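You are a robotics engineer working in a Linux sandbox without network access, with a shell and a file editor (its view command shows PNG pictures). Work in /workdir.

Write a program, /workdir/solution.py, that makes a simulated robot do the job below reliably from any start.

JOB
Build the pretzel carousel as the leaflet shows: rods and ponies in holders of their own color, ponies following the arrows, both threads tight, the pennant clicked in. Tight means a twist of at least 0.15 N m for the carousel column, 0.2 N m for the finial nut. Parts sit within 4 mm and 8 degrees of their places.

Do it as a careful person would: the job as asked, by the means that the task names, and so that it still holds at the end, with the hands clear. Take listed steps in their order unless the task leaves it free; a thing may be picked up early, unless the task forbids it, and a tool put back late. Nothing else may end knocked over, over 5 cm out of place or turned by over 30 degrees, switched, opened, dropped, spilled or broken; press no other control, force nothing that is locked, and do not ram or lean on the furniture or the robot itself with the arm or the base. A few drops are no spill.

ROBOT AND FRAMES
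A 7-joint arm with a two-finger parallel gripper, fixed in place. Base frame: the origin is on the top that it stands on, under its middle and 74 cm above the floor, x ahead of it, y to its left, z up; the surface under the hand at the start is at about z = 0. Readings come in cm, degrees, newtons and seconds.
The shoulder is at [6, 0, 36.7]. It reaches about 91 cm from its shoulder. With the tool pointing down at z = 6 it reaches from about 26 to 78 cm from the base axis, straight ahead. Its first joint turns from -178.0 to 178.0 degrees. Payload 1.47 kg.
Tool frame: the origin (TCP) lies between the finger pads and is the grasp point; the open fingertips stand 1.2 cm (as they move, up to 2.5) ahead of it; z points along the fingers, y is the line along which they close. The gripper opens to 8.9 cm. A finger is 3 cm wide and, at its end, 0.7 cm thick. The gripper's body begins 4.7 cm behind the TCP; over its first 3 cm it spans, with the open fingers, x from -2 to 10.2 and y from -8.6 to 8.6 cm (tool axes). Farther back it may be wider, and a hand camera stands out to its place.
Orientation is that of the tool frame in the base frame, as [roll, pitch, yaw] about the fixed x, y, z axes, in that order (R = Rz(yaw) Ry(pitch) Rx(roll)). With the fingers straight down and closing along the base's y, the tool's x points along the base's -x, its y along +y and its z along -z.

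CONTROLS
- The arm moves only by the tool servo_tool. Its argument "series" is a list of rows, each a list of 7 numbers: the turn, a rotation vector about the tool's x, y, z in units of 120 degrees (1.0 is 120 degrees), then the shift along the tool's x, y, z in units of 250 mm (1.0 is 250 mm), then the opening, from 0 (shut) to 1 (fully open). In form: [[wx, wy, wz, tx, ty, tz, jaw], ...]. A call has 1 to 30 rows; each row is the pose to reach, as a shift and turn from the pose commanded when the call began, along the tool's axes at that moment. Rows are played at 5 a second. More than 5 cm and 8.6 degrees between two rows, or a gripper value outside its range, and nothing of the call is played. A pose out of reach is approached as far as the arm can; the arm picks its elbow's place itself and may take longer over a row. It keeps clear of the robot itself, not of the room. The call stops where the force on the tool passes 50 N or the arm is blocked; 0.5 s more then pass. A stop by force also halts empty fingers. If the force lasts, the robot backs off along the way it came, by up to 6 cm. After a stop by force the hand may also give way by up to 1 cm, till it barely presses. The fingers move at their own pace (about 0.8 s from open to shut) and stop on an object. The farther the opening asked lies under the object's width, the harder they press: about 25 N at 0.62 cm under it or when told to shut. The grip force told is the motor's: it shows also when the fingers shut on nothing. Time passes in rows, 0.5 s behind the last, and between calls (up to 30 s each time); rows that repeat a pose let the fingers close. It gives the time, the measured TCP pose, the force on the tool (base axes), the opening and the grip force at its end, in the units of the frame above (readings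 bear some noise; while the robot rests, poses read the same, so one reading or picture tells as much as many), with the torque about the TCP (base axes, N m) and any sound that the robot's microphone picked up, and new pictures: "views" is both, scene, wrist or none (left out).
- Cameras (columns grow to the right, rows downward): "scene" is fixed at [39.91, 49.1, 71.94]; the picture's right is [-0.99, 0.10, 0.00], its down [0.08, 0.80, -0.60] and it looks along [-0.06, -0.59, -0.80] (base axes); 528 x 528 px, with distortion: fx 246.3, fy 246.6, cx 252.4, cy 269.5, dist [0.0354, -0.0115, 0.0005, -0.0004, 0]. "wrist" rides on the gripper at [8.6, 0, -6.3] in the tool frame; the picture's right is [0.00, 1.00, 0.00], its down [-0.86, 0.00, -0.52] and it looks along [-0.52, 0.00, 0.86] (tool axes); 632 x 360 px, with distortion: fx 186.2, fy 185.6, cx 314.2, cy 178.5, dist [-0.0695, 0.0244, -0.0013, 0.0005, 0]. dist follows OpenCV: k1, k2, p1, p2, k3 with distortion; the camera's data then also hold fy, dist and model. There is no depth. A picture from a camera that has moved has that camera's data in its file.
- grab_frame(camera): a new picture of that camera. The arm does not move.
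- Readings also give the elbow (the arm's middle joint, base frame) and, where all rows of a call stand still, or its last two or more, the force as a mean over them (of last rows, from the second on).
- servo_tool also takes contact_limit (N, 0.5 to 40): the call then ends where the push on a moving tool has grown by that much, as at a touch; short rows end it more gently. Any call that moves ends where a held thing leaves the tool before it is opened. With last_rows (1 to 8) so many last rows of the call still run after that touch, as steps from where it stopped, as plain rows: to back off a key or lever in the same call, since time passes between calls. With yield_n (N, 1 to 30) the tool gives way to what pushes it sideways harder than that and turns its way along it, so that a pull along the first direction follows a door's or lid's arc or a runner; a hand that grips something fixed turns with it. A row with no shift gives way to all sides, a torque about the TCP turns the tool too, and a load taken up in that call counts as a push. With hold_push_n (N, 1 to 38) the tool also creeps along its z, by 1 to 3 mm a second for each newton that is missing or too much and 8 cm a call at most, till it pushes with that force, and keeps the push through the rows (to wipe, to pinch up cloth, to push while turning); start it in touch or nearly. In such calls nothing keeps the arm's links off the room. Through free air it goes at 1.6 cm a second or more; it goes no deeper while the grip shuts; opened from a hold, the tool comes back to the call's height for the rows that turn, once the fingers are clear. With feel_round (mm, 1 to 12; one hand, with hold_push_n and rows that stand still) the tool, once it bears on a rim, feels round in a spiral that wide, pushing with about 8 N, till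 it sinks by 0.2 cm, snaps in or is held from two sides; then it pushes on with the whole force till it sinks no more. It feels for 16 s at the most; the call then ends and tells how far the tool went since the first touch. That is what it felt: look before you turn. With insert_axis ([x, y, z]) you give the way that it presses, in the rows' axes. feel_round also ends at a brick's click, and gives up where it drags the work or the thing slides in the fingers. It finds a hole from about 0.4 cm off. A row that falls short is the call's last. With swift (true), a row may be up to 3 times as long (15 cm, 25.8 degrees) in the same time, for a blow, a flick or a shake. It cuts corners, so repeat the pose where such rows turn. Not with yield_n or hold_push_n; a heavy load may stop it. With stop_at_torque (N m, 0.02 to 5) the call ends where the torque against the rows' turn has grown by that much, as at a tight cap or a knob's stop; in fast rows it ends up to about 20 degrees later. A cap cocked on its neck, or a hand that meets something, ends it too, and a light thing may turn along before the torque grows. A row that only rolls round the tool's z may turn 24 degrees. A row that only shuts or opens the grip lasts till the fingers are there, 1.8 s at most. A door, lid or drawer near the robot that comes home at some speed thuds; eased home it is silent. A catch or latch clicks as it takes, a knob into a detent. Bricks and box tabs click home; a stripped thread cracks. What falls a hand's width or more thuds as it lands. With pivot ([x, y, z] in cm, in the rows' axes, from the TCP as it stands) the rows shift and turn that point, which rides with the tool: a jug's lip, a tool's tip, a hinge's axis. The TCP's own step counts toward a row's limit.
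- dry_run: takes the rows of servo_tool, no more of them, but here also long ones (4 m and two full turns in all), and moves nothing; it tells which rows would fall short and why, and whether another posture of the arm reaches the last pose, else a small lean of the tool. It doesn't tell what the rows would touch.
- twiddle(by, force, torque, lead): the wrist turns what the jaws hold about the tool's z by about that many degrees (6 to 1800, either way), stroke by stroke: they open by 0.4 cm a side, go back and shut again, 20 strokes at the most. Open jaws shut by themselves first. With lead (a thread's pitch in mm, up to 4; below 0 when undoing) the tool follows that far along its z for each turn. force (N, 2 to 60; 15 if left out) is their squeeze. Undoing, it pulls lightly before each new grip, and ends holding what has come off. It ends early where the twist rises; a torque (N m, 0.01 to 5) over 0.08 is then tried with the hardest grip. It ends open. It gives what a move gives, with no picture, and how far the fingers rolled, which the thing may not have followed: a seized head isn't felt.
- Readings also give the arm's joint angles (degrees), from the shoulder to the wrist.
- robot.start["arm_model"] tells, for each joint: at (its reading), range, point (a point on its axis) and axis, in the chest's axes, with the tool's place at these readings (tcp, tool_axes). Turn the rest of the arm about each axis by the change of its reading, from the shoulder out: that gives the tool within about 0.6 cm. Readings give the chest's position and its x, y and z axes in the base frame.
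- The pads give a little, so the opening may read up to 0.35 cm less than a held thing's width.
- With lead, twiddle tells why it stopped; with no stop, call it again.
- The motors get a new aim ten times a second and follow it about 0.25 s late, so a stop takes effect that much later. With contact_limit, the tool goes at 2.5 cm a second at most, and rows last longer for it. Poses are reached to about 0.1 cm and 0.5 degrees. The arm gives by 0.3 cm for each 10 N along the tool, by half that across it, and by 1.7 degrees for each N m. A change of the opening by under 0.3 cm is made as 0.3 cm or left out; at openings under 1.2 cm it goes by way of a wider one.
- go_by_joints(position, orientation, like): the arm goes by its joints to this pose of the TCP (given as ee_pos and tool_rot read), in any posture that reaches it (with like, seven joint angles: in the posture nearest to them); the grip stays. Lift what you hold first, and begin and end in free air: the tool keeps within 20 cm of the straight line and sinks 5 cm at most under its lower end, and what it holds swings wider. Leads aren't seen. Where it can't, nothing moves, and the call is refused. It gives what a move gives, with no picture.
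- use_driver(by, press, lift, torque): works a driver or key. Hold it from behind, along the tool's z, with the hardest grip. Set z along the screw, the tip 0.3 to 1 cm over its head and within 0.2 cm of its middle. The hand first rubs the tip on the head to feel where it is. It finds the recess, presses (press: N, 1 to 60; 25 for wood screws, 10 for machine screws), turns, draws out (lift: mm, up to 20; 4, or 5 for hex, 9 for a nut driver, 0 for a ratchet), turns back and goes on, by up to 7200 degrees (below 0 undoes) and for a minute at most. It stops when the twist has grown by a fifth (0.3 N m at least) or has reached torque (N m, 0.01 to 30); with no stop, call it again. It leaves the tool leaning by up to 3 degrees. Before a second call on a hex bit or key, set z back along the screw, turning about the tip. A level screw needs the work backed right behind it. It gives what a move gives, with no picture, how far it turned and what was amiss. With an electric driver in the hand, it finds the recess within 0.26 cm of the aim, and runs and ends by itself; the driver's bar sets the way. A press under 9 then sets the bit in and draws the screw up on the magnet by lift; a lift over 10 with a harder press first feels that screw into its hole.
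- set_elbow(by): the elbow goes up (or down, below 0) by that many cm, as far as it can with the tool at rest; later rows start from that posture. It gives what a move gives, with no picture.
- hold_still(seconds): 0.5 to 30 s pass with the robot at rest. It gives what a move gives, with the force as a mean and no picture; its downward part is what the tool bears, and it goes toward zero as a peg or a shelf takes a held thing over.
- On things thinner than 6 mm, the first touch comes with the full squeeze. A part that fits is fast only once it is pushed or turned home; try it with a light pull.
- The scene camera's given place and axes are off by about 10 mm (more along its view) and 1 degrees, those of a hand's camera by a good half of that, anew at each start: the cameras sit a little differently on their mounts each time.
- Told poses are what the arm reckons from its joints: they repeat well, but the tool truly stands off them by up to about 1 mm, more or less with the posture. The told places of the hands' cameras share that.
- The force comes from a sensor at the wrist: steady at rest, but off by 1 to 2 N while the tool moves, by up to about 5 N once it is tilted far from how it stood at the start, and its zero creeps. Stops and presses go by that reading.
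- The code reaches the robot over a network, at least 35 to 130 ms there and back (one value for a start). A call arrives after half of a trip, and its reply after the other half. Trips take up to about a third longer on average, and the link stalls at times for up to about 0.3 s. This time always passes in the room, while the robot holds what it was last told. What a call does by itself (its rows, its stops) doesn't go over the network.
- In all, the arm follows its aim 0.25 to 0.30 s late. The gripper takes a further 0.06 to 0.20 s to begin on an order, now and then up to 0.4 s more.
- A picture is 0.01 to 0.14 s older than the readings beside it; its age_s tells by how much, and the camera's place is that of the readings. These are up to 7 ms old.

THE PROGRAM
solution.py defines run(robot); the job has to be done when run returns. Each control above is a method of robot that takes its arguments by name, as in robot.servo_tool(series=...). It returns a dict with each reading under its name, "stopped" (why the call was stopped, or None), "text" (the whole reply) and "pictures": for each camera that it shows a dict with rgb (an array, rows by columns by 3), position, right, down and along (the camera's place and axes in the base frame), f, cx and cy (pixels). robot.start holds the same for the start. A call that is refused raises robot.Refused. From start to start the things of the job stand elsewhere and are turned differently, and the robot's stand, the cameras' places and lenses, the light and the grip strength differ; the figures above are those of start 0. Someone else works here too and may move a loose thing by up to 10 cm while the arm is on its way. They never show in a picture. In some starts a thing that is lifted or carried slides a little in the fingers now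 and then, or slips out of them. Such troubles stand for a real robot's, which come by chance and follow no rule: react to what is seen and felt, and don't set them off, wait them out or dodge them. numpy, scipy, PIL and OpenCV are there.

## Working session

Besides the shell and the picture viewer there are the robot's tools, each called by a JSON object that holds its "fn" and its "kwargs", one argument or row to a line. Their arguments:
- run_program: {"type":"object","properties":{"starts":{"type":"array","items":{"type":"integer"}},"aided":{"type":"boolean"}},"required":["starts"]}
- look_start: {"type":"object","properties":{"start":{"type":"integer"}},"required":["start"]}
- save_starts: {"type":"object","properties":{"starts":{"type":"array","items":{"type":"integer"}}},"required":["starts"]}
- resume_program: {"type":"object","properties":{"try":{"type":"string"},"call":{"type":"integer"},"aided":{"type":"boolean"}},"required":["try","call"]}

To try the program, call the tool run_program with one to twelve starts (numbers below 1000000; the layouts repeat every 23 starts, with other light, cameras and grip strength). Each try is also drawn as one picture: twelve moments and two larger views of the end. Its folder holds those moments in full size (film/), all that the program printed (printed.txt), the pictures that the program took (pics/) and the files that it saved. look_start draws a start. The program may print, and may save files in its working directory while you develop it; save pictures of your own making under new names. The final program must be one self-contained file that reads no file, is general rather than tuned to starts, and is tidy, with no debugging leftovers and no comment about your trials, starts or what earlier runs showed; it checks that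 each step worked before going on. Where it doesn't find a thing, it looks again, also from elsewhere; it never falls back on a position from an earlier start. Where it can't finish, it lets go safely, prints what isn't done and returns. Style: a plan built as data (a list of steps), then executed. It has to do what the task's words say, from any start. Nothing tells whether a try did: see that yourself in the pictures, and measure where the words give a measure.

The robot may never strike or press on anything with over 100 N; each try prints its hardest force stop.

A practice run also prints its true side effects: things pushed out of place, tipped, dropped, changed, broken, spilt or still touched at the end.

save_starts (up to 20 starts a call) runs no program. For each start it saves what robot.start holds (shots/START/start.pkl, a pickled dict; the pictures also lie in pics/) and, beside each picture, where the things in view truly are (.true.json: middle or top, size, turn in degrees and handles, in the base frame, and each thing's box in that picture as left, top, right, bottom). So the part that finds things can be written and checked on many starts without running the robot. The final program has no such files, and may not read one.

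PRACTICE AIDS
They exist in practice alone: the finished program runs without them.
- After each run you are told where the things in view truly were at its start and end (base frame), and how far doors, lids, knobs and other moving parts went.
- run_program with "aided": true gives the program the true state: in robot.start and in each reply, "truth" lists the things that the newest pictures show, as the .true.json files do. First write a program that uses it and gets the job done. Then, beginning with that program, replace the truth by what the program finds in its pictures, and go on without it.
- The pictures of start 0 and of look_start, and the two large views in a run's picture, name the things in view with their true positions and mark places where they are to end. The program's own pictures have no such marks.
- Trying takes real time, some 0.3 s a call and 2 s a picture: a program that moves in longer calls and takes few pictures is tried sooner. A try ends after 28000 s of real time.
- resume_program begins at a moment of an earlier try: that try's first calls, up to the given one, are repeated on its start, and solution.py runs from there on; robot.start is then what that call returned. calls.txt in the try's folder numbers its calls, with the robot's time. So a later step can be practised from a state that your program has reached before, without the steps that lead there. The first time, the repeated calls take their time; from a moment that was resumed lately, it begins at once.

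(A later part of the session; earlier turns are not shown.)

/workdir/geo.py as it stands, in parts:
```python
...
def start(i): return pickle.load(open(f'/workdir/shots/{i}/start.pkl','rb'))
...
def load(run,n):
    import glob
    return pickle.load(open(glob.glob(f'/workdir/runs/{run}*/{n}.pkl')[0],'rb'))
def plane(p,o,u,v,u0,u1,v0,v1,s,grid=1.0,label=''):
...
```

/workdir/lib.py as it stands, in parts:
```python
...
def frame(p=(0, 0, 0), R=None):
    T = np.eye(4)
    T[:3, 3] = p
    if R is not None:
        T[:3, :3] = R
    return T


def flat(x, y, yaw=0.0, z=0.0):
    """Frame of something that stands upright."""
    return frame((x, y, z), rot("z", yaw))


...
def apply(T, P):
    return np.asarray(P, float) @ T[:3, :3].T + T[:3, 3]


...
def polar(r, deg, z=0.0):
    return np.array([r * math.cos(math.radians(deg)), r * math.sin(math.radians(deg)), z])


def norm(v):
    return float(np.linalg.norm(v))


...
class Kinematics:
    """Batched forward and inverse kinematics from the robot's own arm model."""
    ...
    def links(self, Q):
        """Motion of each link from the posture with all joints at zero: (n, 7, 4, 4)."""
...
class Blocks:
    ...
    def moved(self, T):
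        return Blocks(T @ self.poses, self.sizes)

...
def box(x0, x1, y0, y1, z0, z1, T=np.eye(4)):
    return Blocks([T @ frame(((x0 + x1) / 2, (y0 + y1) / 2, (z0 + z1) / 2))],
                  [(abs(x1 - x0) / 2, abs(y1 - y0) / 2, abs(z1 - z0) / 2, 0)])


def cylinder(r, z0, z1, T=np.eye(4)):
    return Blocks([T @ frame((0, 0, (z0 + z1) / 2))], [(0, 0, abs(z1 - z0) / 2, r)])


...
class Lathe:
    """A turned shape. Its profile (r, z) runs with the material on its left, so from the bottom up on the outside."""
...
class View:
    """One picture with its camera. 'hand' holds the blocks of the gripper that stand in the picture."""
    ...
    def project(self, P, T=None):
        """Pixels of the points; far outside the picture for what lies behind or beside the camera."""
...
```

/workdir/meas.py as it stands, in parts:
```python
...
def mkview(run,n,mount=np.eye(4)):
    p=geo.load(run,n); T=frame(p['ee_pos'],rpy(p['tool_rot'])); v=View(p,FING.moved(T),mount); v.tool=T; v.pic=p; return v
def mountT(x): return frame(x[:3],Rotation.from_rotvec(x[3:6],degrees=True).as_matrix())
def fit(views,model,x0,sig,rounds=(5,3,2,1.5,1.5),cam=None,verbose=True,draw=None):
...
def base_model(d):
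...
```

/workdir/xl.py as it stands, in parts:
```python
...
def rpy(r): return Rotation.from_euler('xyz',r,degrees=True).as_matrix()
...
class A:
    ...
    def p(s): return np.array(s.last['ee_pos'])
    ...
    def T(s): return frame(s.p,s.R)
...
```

View /workdir/v/a.png

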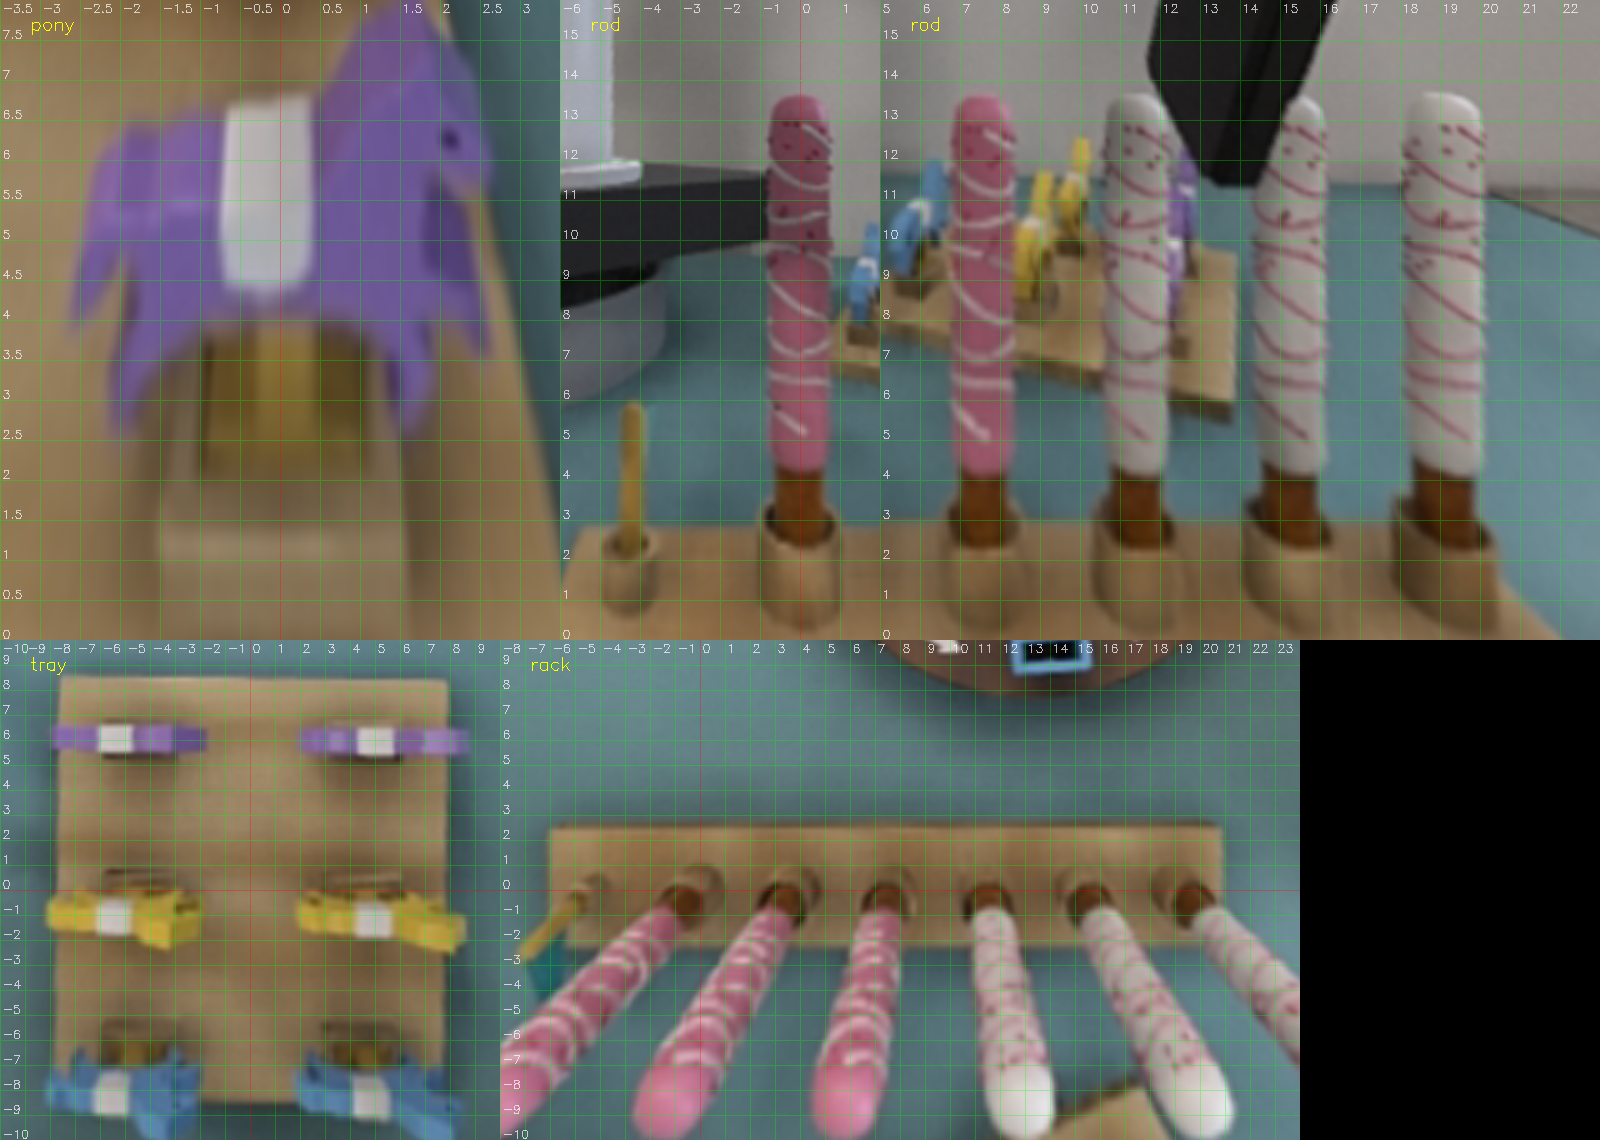

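```bash
cd /workdir; cat > m5.py <<'E'
from meas import *
V=[mkview('006',n) for n in ('b0','pen0','pen1')]
D=pickle.load(open('cal007.pkl','rb'))[10:]
S,B=base_model(D)
for v in V[:1]: v.hand=(box(-1.9,1.9,1.8,9,-8,2.5)+box(-1.9,1.9,-9,-1.8,-8,2.5)+box(-3,3,-6,6,-15,-4.5)).moved(v.tool)
x=fit(V,lambda x:(S,flat(x[6],x[7],x[8],x[9]),B),[0]*6+[26.4,-17.1,179,0],[.5]*3+[.6]*3+[.03,.03,.3,.02],(10,8,6,4,3,2,1.5),mountT)
M=mountT(x)
def vp(n):
    v=mkview('006',n,M); p=dict(v.pic); p['position']=v.eye; p['right'],p['down'],p['along']=v.T[:3,:3].T; return p
u=polar(1,-97); n=polar(1,173)
a=geo.plane(vp('pony6'),np.array([25.2,-51.3,0])+0.4*n,u,UP,-3.5,3.5,0,8,0.0125,0.5,'pony')
a2=geo.plane(vp('pony3'),np.array([37.1,-52.8,0])-0.4*n,u,UP,-3.5,3.5,0,8,0.0125,0.5,'pony')
b=geo.plane(vp('pen0'),[19.25,-34.7,0],[0,-1,0],UP,-1.5,4.5,0,8,0.0125,0.5,'pen')
cv2.imwrite('v/a.png',np.hstack([a,a2,b]))
E
python3 m5.py
```

```text
268/287:0.22 166/240:0.32 84/105:0.46
x [  0.372  -0.395  -0.09   -0.222  -0.687   0.202  26.45  -17.054 179.338   0.004]
sd [0.037 0.029 0.02  0.063 0.099 0.084 0.016 0.019 0.125 0.02 ]
```

View /workdir/v/a.png

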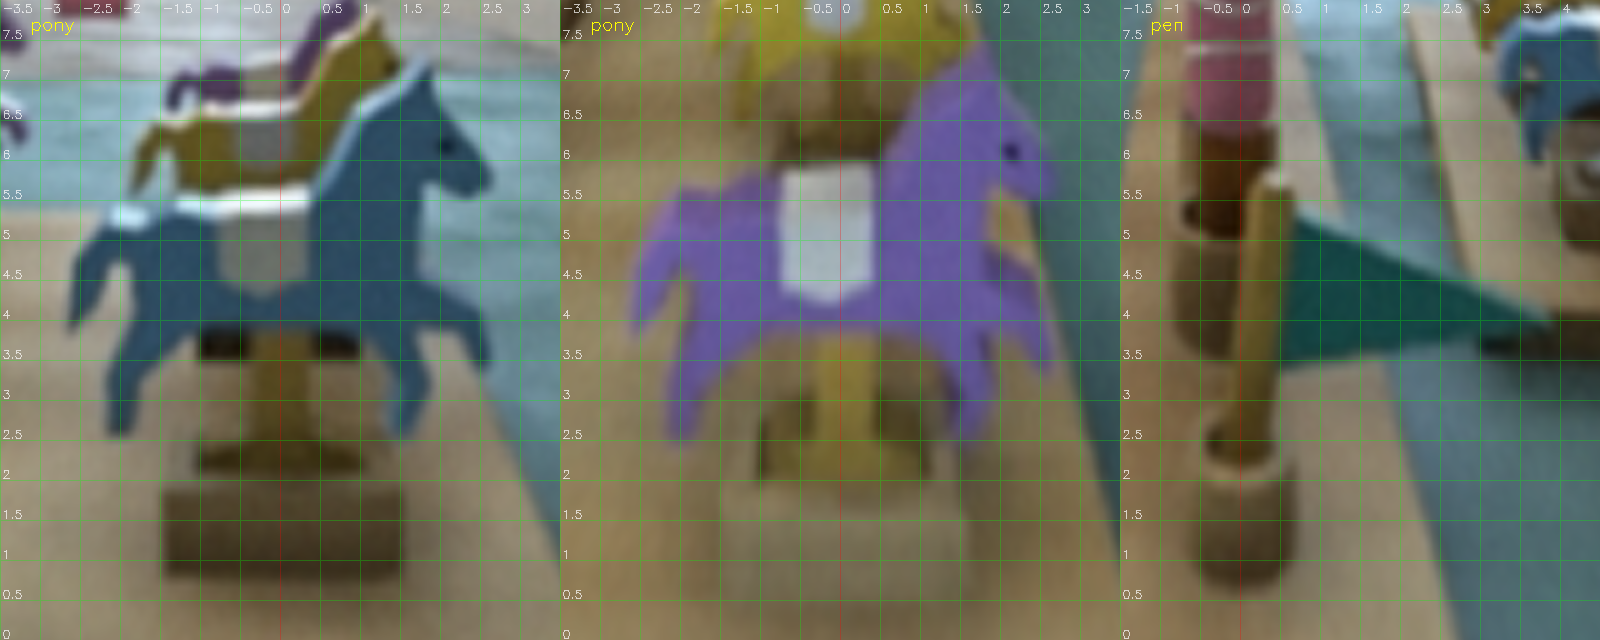

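```bash
cd /workdir; cat > m6.py <<'E'
from meas import *
M=mountT(pickle.load(open('cal007.pkl','rb')))
V=[mkview('005',n,M) for n in ('can0','can1','nut0','guide1')]
def can(x):
    X,Y,R,h0,rh,h1,h2,rb=x
    prof=[(0,0),(R,0),(R,h0),(rh,h1),(rh,h2),(rb,h2),(rb,h1)]
    return [Lathe('w',prof[:4],pitch=0.5),Lathe('g',prof[3:],pitch=0.15)],flat(X,Y),cylinder(rh,0,h2)
fit(V[:2],can,[73.7,31.1,9.2,1.2,1.4,4.4,5.8,.5],[.3,.3]+[.3]*6,(4,3,2,1.5),draw=700)
def vp(v):
    p=dict(v.pic); p['position']=v.eye; p['right'],p['down'],p['along']=v.T[:3,:3].T; return p
v=mkview('005','base3',M); p=vp(v); c=[73.7,31.1,0]; d=c-p['position']; d[2]=0; d/=norm(d)
a=geo.plane(p,c,np.cross(d,UP),UP,-10.5,10.5,-2,7,0.015,1,'can')
cv2.imwrite('v/a.png',np.vstack([cv2.imread('v/a.png')[150:],a[:,:1400]]))
for i in range(23):
    s=geo.start(i); o=''
    for c in ('scene','wrist'):
        im=s['pictures'][c]['rgb'].reshape(-1,3).astype(float)+2
        m=(im[:,1]>im[:,0]*1.13)&(im[:,2]>im[:,0]*1.0)&(im[:,1]>im[:,2]*0.9)&(im[:,1]>50)
        a=np.log(im[m,0]/im[m,1]); b=np.log(im[m,2]/im[m,1])
        o+=' | %5d %s a %s b %s'%(m.sum(),np.median(im[m],0).astype(int),np.round(np.percentile(a,[5,50,95]),2),np.round(np.percentile(b,[5,50,95]),2))
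    print(i,o)
E
python3 m6.py
```

```text
155/176:0.13 133/168:0.27
x [73.693 31.013  9.186  1.621  1.273  4.4    5.845  0.381]
sd [0.022 0.015 0.019 0.032 0.011 0.3   0.022 0.025]
0  | 56512 [ 95 127 130] a [-0.32 -0.28 -0.23] b [-0.03  0.02  0.06] | 83662 [ 94 127 131] a [-0.32 -0.29 -0.21] b [0.   0.03 0.07]
1  | 47013 [125 163 165] a [-0.35 -0.27 -0.23] b [-0.01  0.01  0.07] | 88578 [117 157 161] a [-0.33 -0.28 -0.24] b [-0.01  0.01  0.07]
2  | 54463 [71 89 85] a [-0.26 -0.21 -0.15] b [-0.09 -0.04  0.02] | 54128 [101 132 128] a [-0.3  -0.25 -0.2 ] b [-0.06 -0.03  0.  ]
3  | 61715 [123 158 150] a [-0.29 -0.25 -0.21] b [-0.08 -0.05 -0.03] | 78828 [122 159 155] a [-0.31 -0.26 -0.21] b [-0.05 -0.03 -0.02]
4  | 53997 [ 99 127 123] a [-0.28 -0.24 -0.19] b [-0.05 -0.02  0.04] | 51298 [115 150 150] a [-0.29 -0.25 -0.2 ] b [-0.02  0.    0.02]
5  | 77104 [128 168 172] a [-0.32 -0.27 -0.23] b [0.   0.02 0.06] | 60328 [116 159 166] a [-0.35 -0.29 -0.23] b [0.   0.03 0.08]
6  | 84329 [ 93 124 124] a [-0.3  -0.28 -0.2 ] b [-0.02  0.01  0.05] | 58462 [ 93 126 128] a [-0.35 -0.28 -0.22] b [-0.03  0.01  0.06]
7  | 80472 [123 153 151] a [-0.27 -0.21 -0.17] b [-0.05 -0.01  0.  ] | 100595 [129 165 162] a [-0.29 -0.23 -0.18] b [-0.05 -0.03 -0.01]
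8  | 70259 [ 92 126 127] a [-0.39 -0.32 -0.17] b [-0.07  0.01  0.1 ] | 67595 [117 155 156] a [-0.31 -0.28 -0.2 ] b [-0.04  0.    0.06]
9  | 58507 [115 148 141] a [-0.28 -0.24 -0.2 ] b [-0.07 -0.04 -0.03] | 61918 [ 99 133 128] a [-0.32 -0.29 -0.21] b [-0.06 -0.03 -0.01]
10  | 44605 [ 97 130 135] a [-0.32 -0.28 -0.2 ] b [-0.01  0.04  0.09] | 60616 [114 149 152] a [-0.29 -0.27 -0.22] b [0.   0.02 0.04]
11  | 63925 [142 172 165] a [-0.25 -0.19 -0.17] b [-0.06 -0.04  0.  ] | 66084 [122 153 148] a [-0.26 -0.22 -0.16] b [-0.06 -0.04 -0.01]
12  | 46977 [ 98 129 127] a [-0.32 -0.27 -0.2 ] b [-0.04 -0.01  0.04] | 64328 [ 96 128 123] a [-0.31 -0.29 -0.22] b [-0.06 -0.04 -0.02]
13  | 58389 [75 97 97] a [-0.3  -0.26 -0.2 ] b [-0.03  0.    0.08] | 64919 [131 168 170] a [-0.27 -0.25 -0.18] b [-0.01  0.01  0.06]
14  | 44965 [ 94 123 119] a [-0.28 -0.26 -0.2 ] b [-0.06 -0.03 -0.01] | 75224 [130 172 174] a [-0.32 -0.28 -0.16] b [-0.02  0.01  0.05]
15  | 53001 [ 95 123 123] a [-0.29 -0.25 -0.18] b [-0.05 -0.01  0.05] | 76744 [132 167 167] a [-0.27 -0.23 -0.18] b [-0.04 -0.01  0.03]
16  | 31292 [101 140 150] a [-0.35 -0.32 -0.23] b [0.03 0.07 0.1 ] | 62540 [ 96 130 140] a [-0.35 -0.3  -0.24] b [0.03 0.07 0.1 ]
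17  | 43320 [113 147 145] a [-0.35 -0.26 -0.22] b [-0.06 -0.02  0.06] | 90359 [107 136 135] a [-0.29 -0.24 -0.2 ] b [-0.03 -0.01  0.03]
18  | 46438 [109 143 140] a [-0.32 -0.27 -0.22] b [-0.06 -0.02  0.04] | 78253 [102 135 133] a [-0.3  -0.27 -0.21] b [-0.07 -0.03  0.01]
19  | 80250 [124 157 154] a [-0.28 -0.23 -0.18] b [-0.06 -0.02  0.  ] | 96860 [105 143 141] a [-0.34 -0.28 -0.19] b [-0.04 -0.01  0.04]
20  | 54970 [114 140 135] a [-0.28 -0.2  -0.16] b [-0.08 -0.03  0.04] | 63970 [132 160 152] a [-0.22 -0.19 -0.13] b [-0.09 -0.06 -0.03]
21  | 66778 [137 185 180] a [-0.36 -0.3  -0.22] b [-0.06 -0.03  0.03] | 88346 [126 161 168] a [-0.27 -0.24 -0.2 ] b [0.01 0.03 0.07]
22  | 58790 [117 154 159] a [-0.32 -0.27 -0.24] b [0.   0.03 0.07] | 86543 [123 160 161] a [-0.3  -0.26 -0.22] b [-0.02  0.01  0.05]
```

View /workdir/v/a.png

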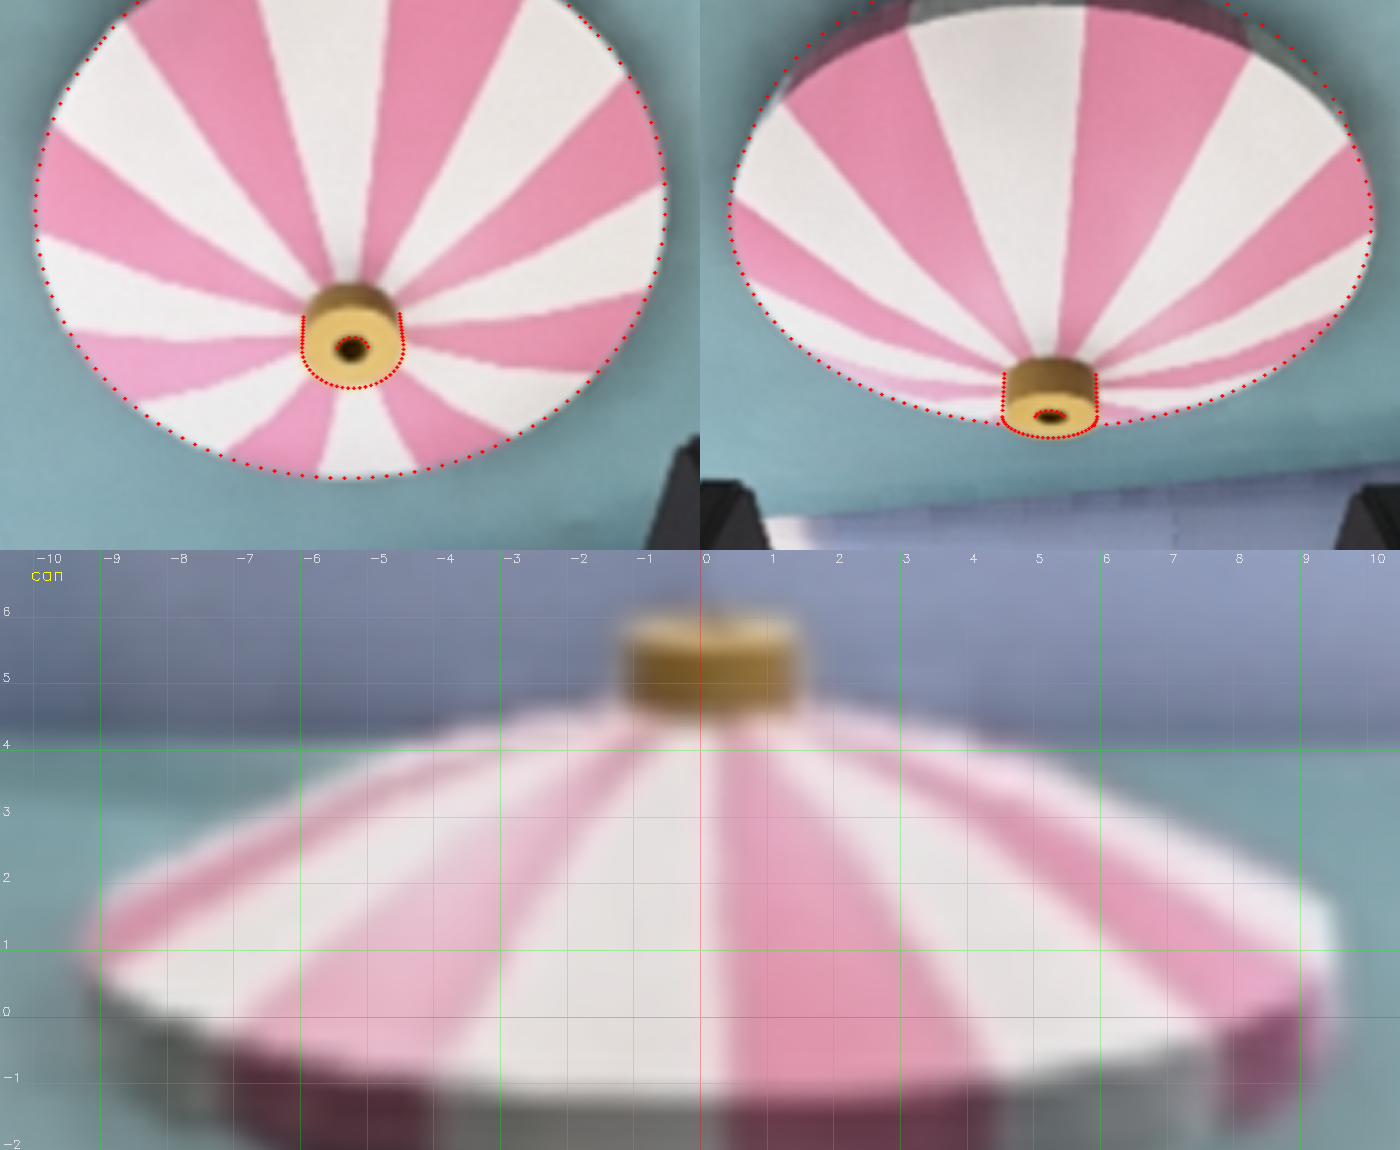

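```bash
cd /workdir; cat > src/d_body.py <<'E'
# ---------------------------------------------------------------- the robot's body

FULL_OPENING = 8.9
CAMERA_PLACE = np.array([8.6, 0.0, -6.3])
CAMERA_LOOK = np.array([-0.5155, 0.0, 0.8569])

# Tubes round the links with all joints at zero: link, one end, other end, radius.
ARM_TUBES = [(0, (6, 0, 28), (6, 0, 37), 5.6),
             (1, (6, 8, 37), (6, 8, 45), 5.6), (1, (6, 8, 45), (6, 0, 54), 5.4),
             (2, (6, 0, 57), (11.3, 0, 66), 5.4),
             (3, (11.3, -7.5, 66), (5, -7, 73), 5.0), (3, (5, -7, 73), (3.5, 0, 81), 4.8),
             (4, (3.5, 0, 83), (3.5, 2, 91), 4.8), (4, (3.5, 2, 91), (3.5, 5, 100.3), 4.6),
             (5, (3.5, -1, 100.3), (-4.1, 0, 99), 4.6), (5, (-4.1, 0, 100), (-4.1, 0, 107), 4.3)]

# The robot's stand: plate, pedestal, the arm's foot and the camera pole.
STAND = (box(-14.5, 14.5, -13.5, 23.5, 7.5, 10.2) + cylinder(11.0, 0, 8) + cylinder(6.4, 10, 12, flat(6, 0))
         + cylinder(5.2, 12, 26, flat(6, 0)) + box(-5, 2, -3.5, 3.5, 10, 18) + cylinder(4.0, 10, 200, flat(-10, 19)))


def tip_reach(width):
    """How far the fingertips stand ahead of the TCP at this opening."""
    return math.sqrt(5.5 ** 2 - (width / 2 - 0.9) ** 2) - 2.99


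def string(a, b, radius, pitch):
    """Balls from a to b."""
    a, b = np.asarray(a, float), np.asarray(b, float)
    P = np.linspace(a, b, max(2, math.ceil(norm(b - a) / pitch) + 1))
    return np.c_[P, np.full(len(P), radius)]


def moved_balls(T, balls):
    return np.c_[apply(T, balls[:, :3]), balls[:, 3]]


def knuckle(width):
    """Where a finger is hinged, and the elbow of the link that carries it (y, z in the tool frame)."""
    hinge = np.array([width / 2 + 2.6, tip_reach(width) - 6.1])
    root = np.array([3.5, -9.1])
    along = (hinge - root) / 5.5
    return hinge, root + 4.5 * along + 2.15 * np.array([along[1], -along[0]]), root


@functools.lru_cache(maxsize=None)
def finger_balls(width):
    tip, inner = tip_reach(width), width / 2
    balls = [string((x, inner + 0.35, tip - 0.35), (x, inner + 0.35, tip - 3.6), 0.35, 0.6)
             for x in (-1.15, -0.4, 0.4, 1.15)]
    balls += [string((x, inner + 0.85, tip - 1.5), (x, inner + 1.1, tip - 3.8), 0.55, 0.7) for x in (-0.6, 0.6)]
    balls = np.concatenate(balls)
    return np.r_[balls, balls * (1, -1, 1, 1)]


@functools.lru_cache(maxsize=None)
def palm_balls(width):
    """The gripper without its finger pads, with the camera."""
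    hinge, elbow, root = knuckle(width)
    balls = [string((0, *hinge), (0, *elbow), 0.85, 0.9), string((0, *elbow), (0, *root), 0.85, 0.9)]
    for x in (-0.65, 0.65):
        balls += [string((x, width / 2 + 1.3, hinge[1] + 1.8), (x, *hinge), 0.8, 0.9),
                  string((x, width / 2 + 1.1, hinge[1] + 1.5), (x, 2.0, -7.0), 0.7, 1.0)]
    balls += [string((x, 0.5, -5.6), (x, 4.3, -5.6), 0.95, 1.0) for x in (-1.35, 0, 1.35)]
    balls += [string((x, 0.8, z), (x, y, z), r, 1.6) for side in (-1, 1)
              for x, y, z, r in ((0.9 * side, 3.7, -7.4, 1.7), (1.0 * side, 3.2, -10, 2.2), (1.0 * side, 2.2, -13, 2.8))]
    balls += [string((-4.4, y, -9.3), (-4.4, y, -11.5), 1.5, 1.1) for y in (0.7, 2.0)]
    balls = np.concatenate(balls)
    camera = np.r_[[[9.0, 0, -7.2, 2.3]], string((8, 0, -8.5), (3, 0, -12), 0.9, 1.2)]
    return np.r_[balls, balls * (1, -1, 1, 1), camera]


def hand_blocks(width):
    """What of the gripper stands in its own camera's picture (tool frame)."""
    tip = tip_reach(width)
    hinge, elbow, _ = knuckle(width)
    blocks = box(-2.4, 2.4, -5.4, 5.4, -15, -4.6)
    for s in (-1, 1):
        blocks += box(-1.5, 1.5, s * width / 2, s * (width / 2 + 0.8), tip - 1.2, tip)
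        blocks += box(-1.5, 1.5, s * width / 2, s * (width / 2 + 1.5), tip - 4.0, tip - 0.9)
        blocks += box(-1.5, 1.5, s * min(width / 2, 1.2), s * (elbow[0] + 0.8), -9, hinge[1] + 1.4)
        blocks += box(-1.5, 1.5, s * width / 2, s * (hinge[0] + 0.4), hinge[1], tip - 3.6)
    return blocks


ARM_BALLS = np.concatenate([string(a, b, r, 3.5) for _, a, b, r in ARM_TUBES])
ARM_LINKS = np.concatenate([[link] * len(string(a, b, r, 3.5)) for link, a, b, r in ARM_TUBES])


def arm_balls(links):
    """Balls round the arm, given one posture's link motions."""
    L = links[ARM_LINKS]
    return np.c_[(L[:, :3, :3] @ ARM_BALLS[:, :3, None])[..., 0] + L[:, :3, 3], ARM_BALLS[:, 3]]


E
cat > src/0_head.py <<'E'
import functools
import itertools
import math

import cv2
import numpy as np
from scipy.spatial.transform import Rotation

E
cat > mk.sh <<'E'
cat src/0_head.py src/[a-y]_*.py > lib.py
E
sh mk.sh; cat > m7.py <<'E'
from meas import *
K=Kinematics(geo.start(0))
def draw(p,q,w,crop=None,sc=1,hand=True,stand=False):
    v=View(p); im=p['rgb'][:,:,::-1].copy(); im=cv2.resize(im,None,fx=sc,fy=sc,interpolation=cv2.INTER_CUBIC)
    L=K.links(np.array([q],float))[0]; T=L[6]@K.tool
    B=np.r_[arm_balls(L),moved_balls(T,np.r_[finger_balls(w),palm_balls(w)])]
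    m=np.zeros(im.shape[:2],np.uint8)
    sph=np.random.default_rng(0).normal(size=(150,3)); sph/=np.linalg.norm(sph,axis=1,keepdims=True)
    for b in B:
        uv=v.project(b[:3]+b[3]*sph)
        if (uv<-900).any(): continue
        cv2.fillConvexPoly(m,cv2.convexHull(((uv+.5)*sc).astype(np.int32)),1)
    cs,_=cv2.findContours(m,cv2.RETR_LIST,cv2.CHAIN_APPROX_NONE); cv2.drawContours(im,cs,-1,(0,0,255),1)
    if stand:
        for T,s in zip(STAND.poses,STAND.sizes):
            for z in (-s[2],s[2]):
                P=[polar(s[3],a,z) for a in range(0,361,20)] if s[3] else [(x*s[0],y*s[1],z) for x,y in ((1,1),(1,-1),(-1,-1),(-1,1),(1,1))]
                uv=v.project(apply(T,P))
                if (uv>-900).all(): cv2.polylines(im,[((uv+.5)*sc).astype(np.int32)],False,(0,255,0),1)
    if crop: c=(v.project(T[:3,3]-5*T[:3,2])*sc).astype(int); im=np.pad(im,((crop,crop),(crop,crop),(0,0)))[c[1]:c[1]+2*crop,c[0]:c[0]+2*crop]
    return im
ims=[]
for i in (1,13,17,14,4,20):
    s=geo.start(i); ims.append(draw(s['pictures']['scene'],s['joint angles'],8.9,stand=True))
g=[]
for n,w in (('g8.9',8.9),('g0.8',.8),('g_b',.8)):
    p=geo.load('007',n); p=dict(p); 
    p['position']=np.array(p['position'])-0.8*np.array(frame(p['ee_pos'],rpy(p['tool_rot']))[:3,1 if n!='g_b' else 0])
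    g.append(draw(p,p['q'],w,264,2.5))
cv2.imwrite('v/a.png',np.vstack([np.hstack(ims[:3]),np.hstack(ims[3:]),np.hstack(g)]))
E
python3 m7.py
```

```text
(no output)
```

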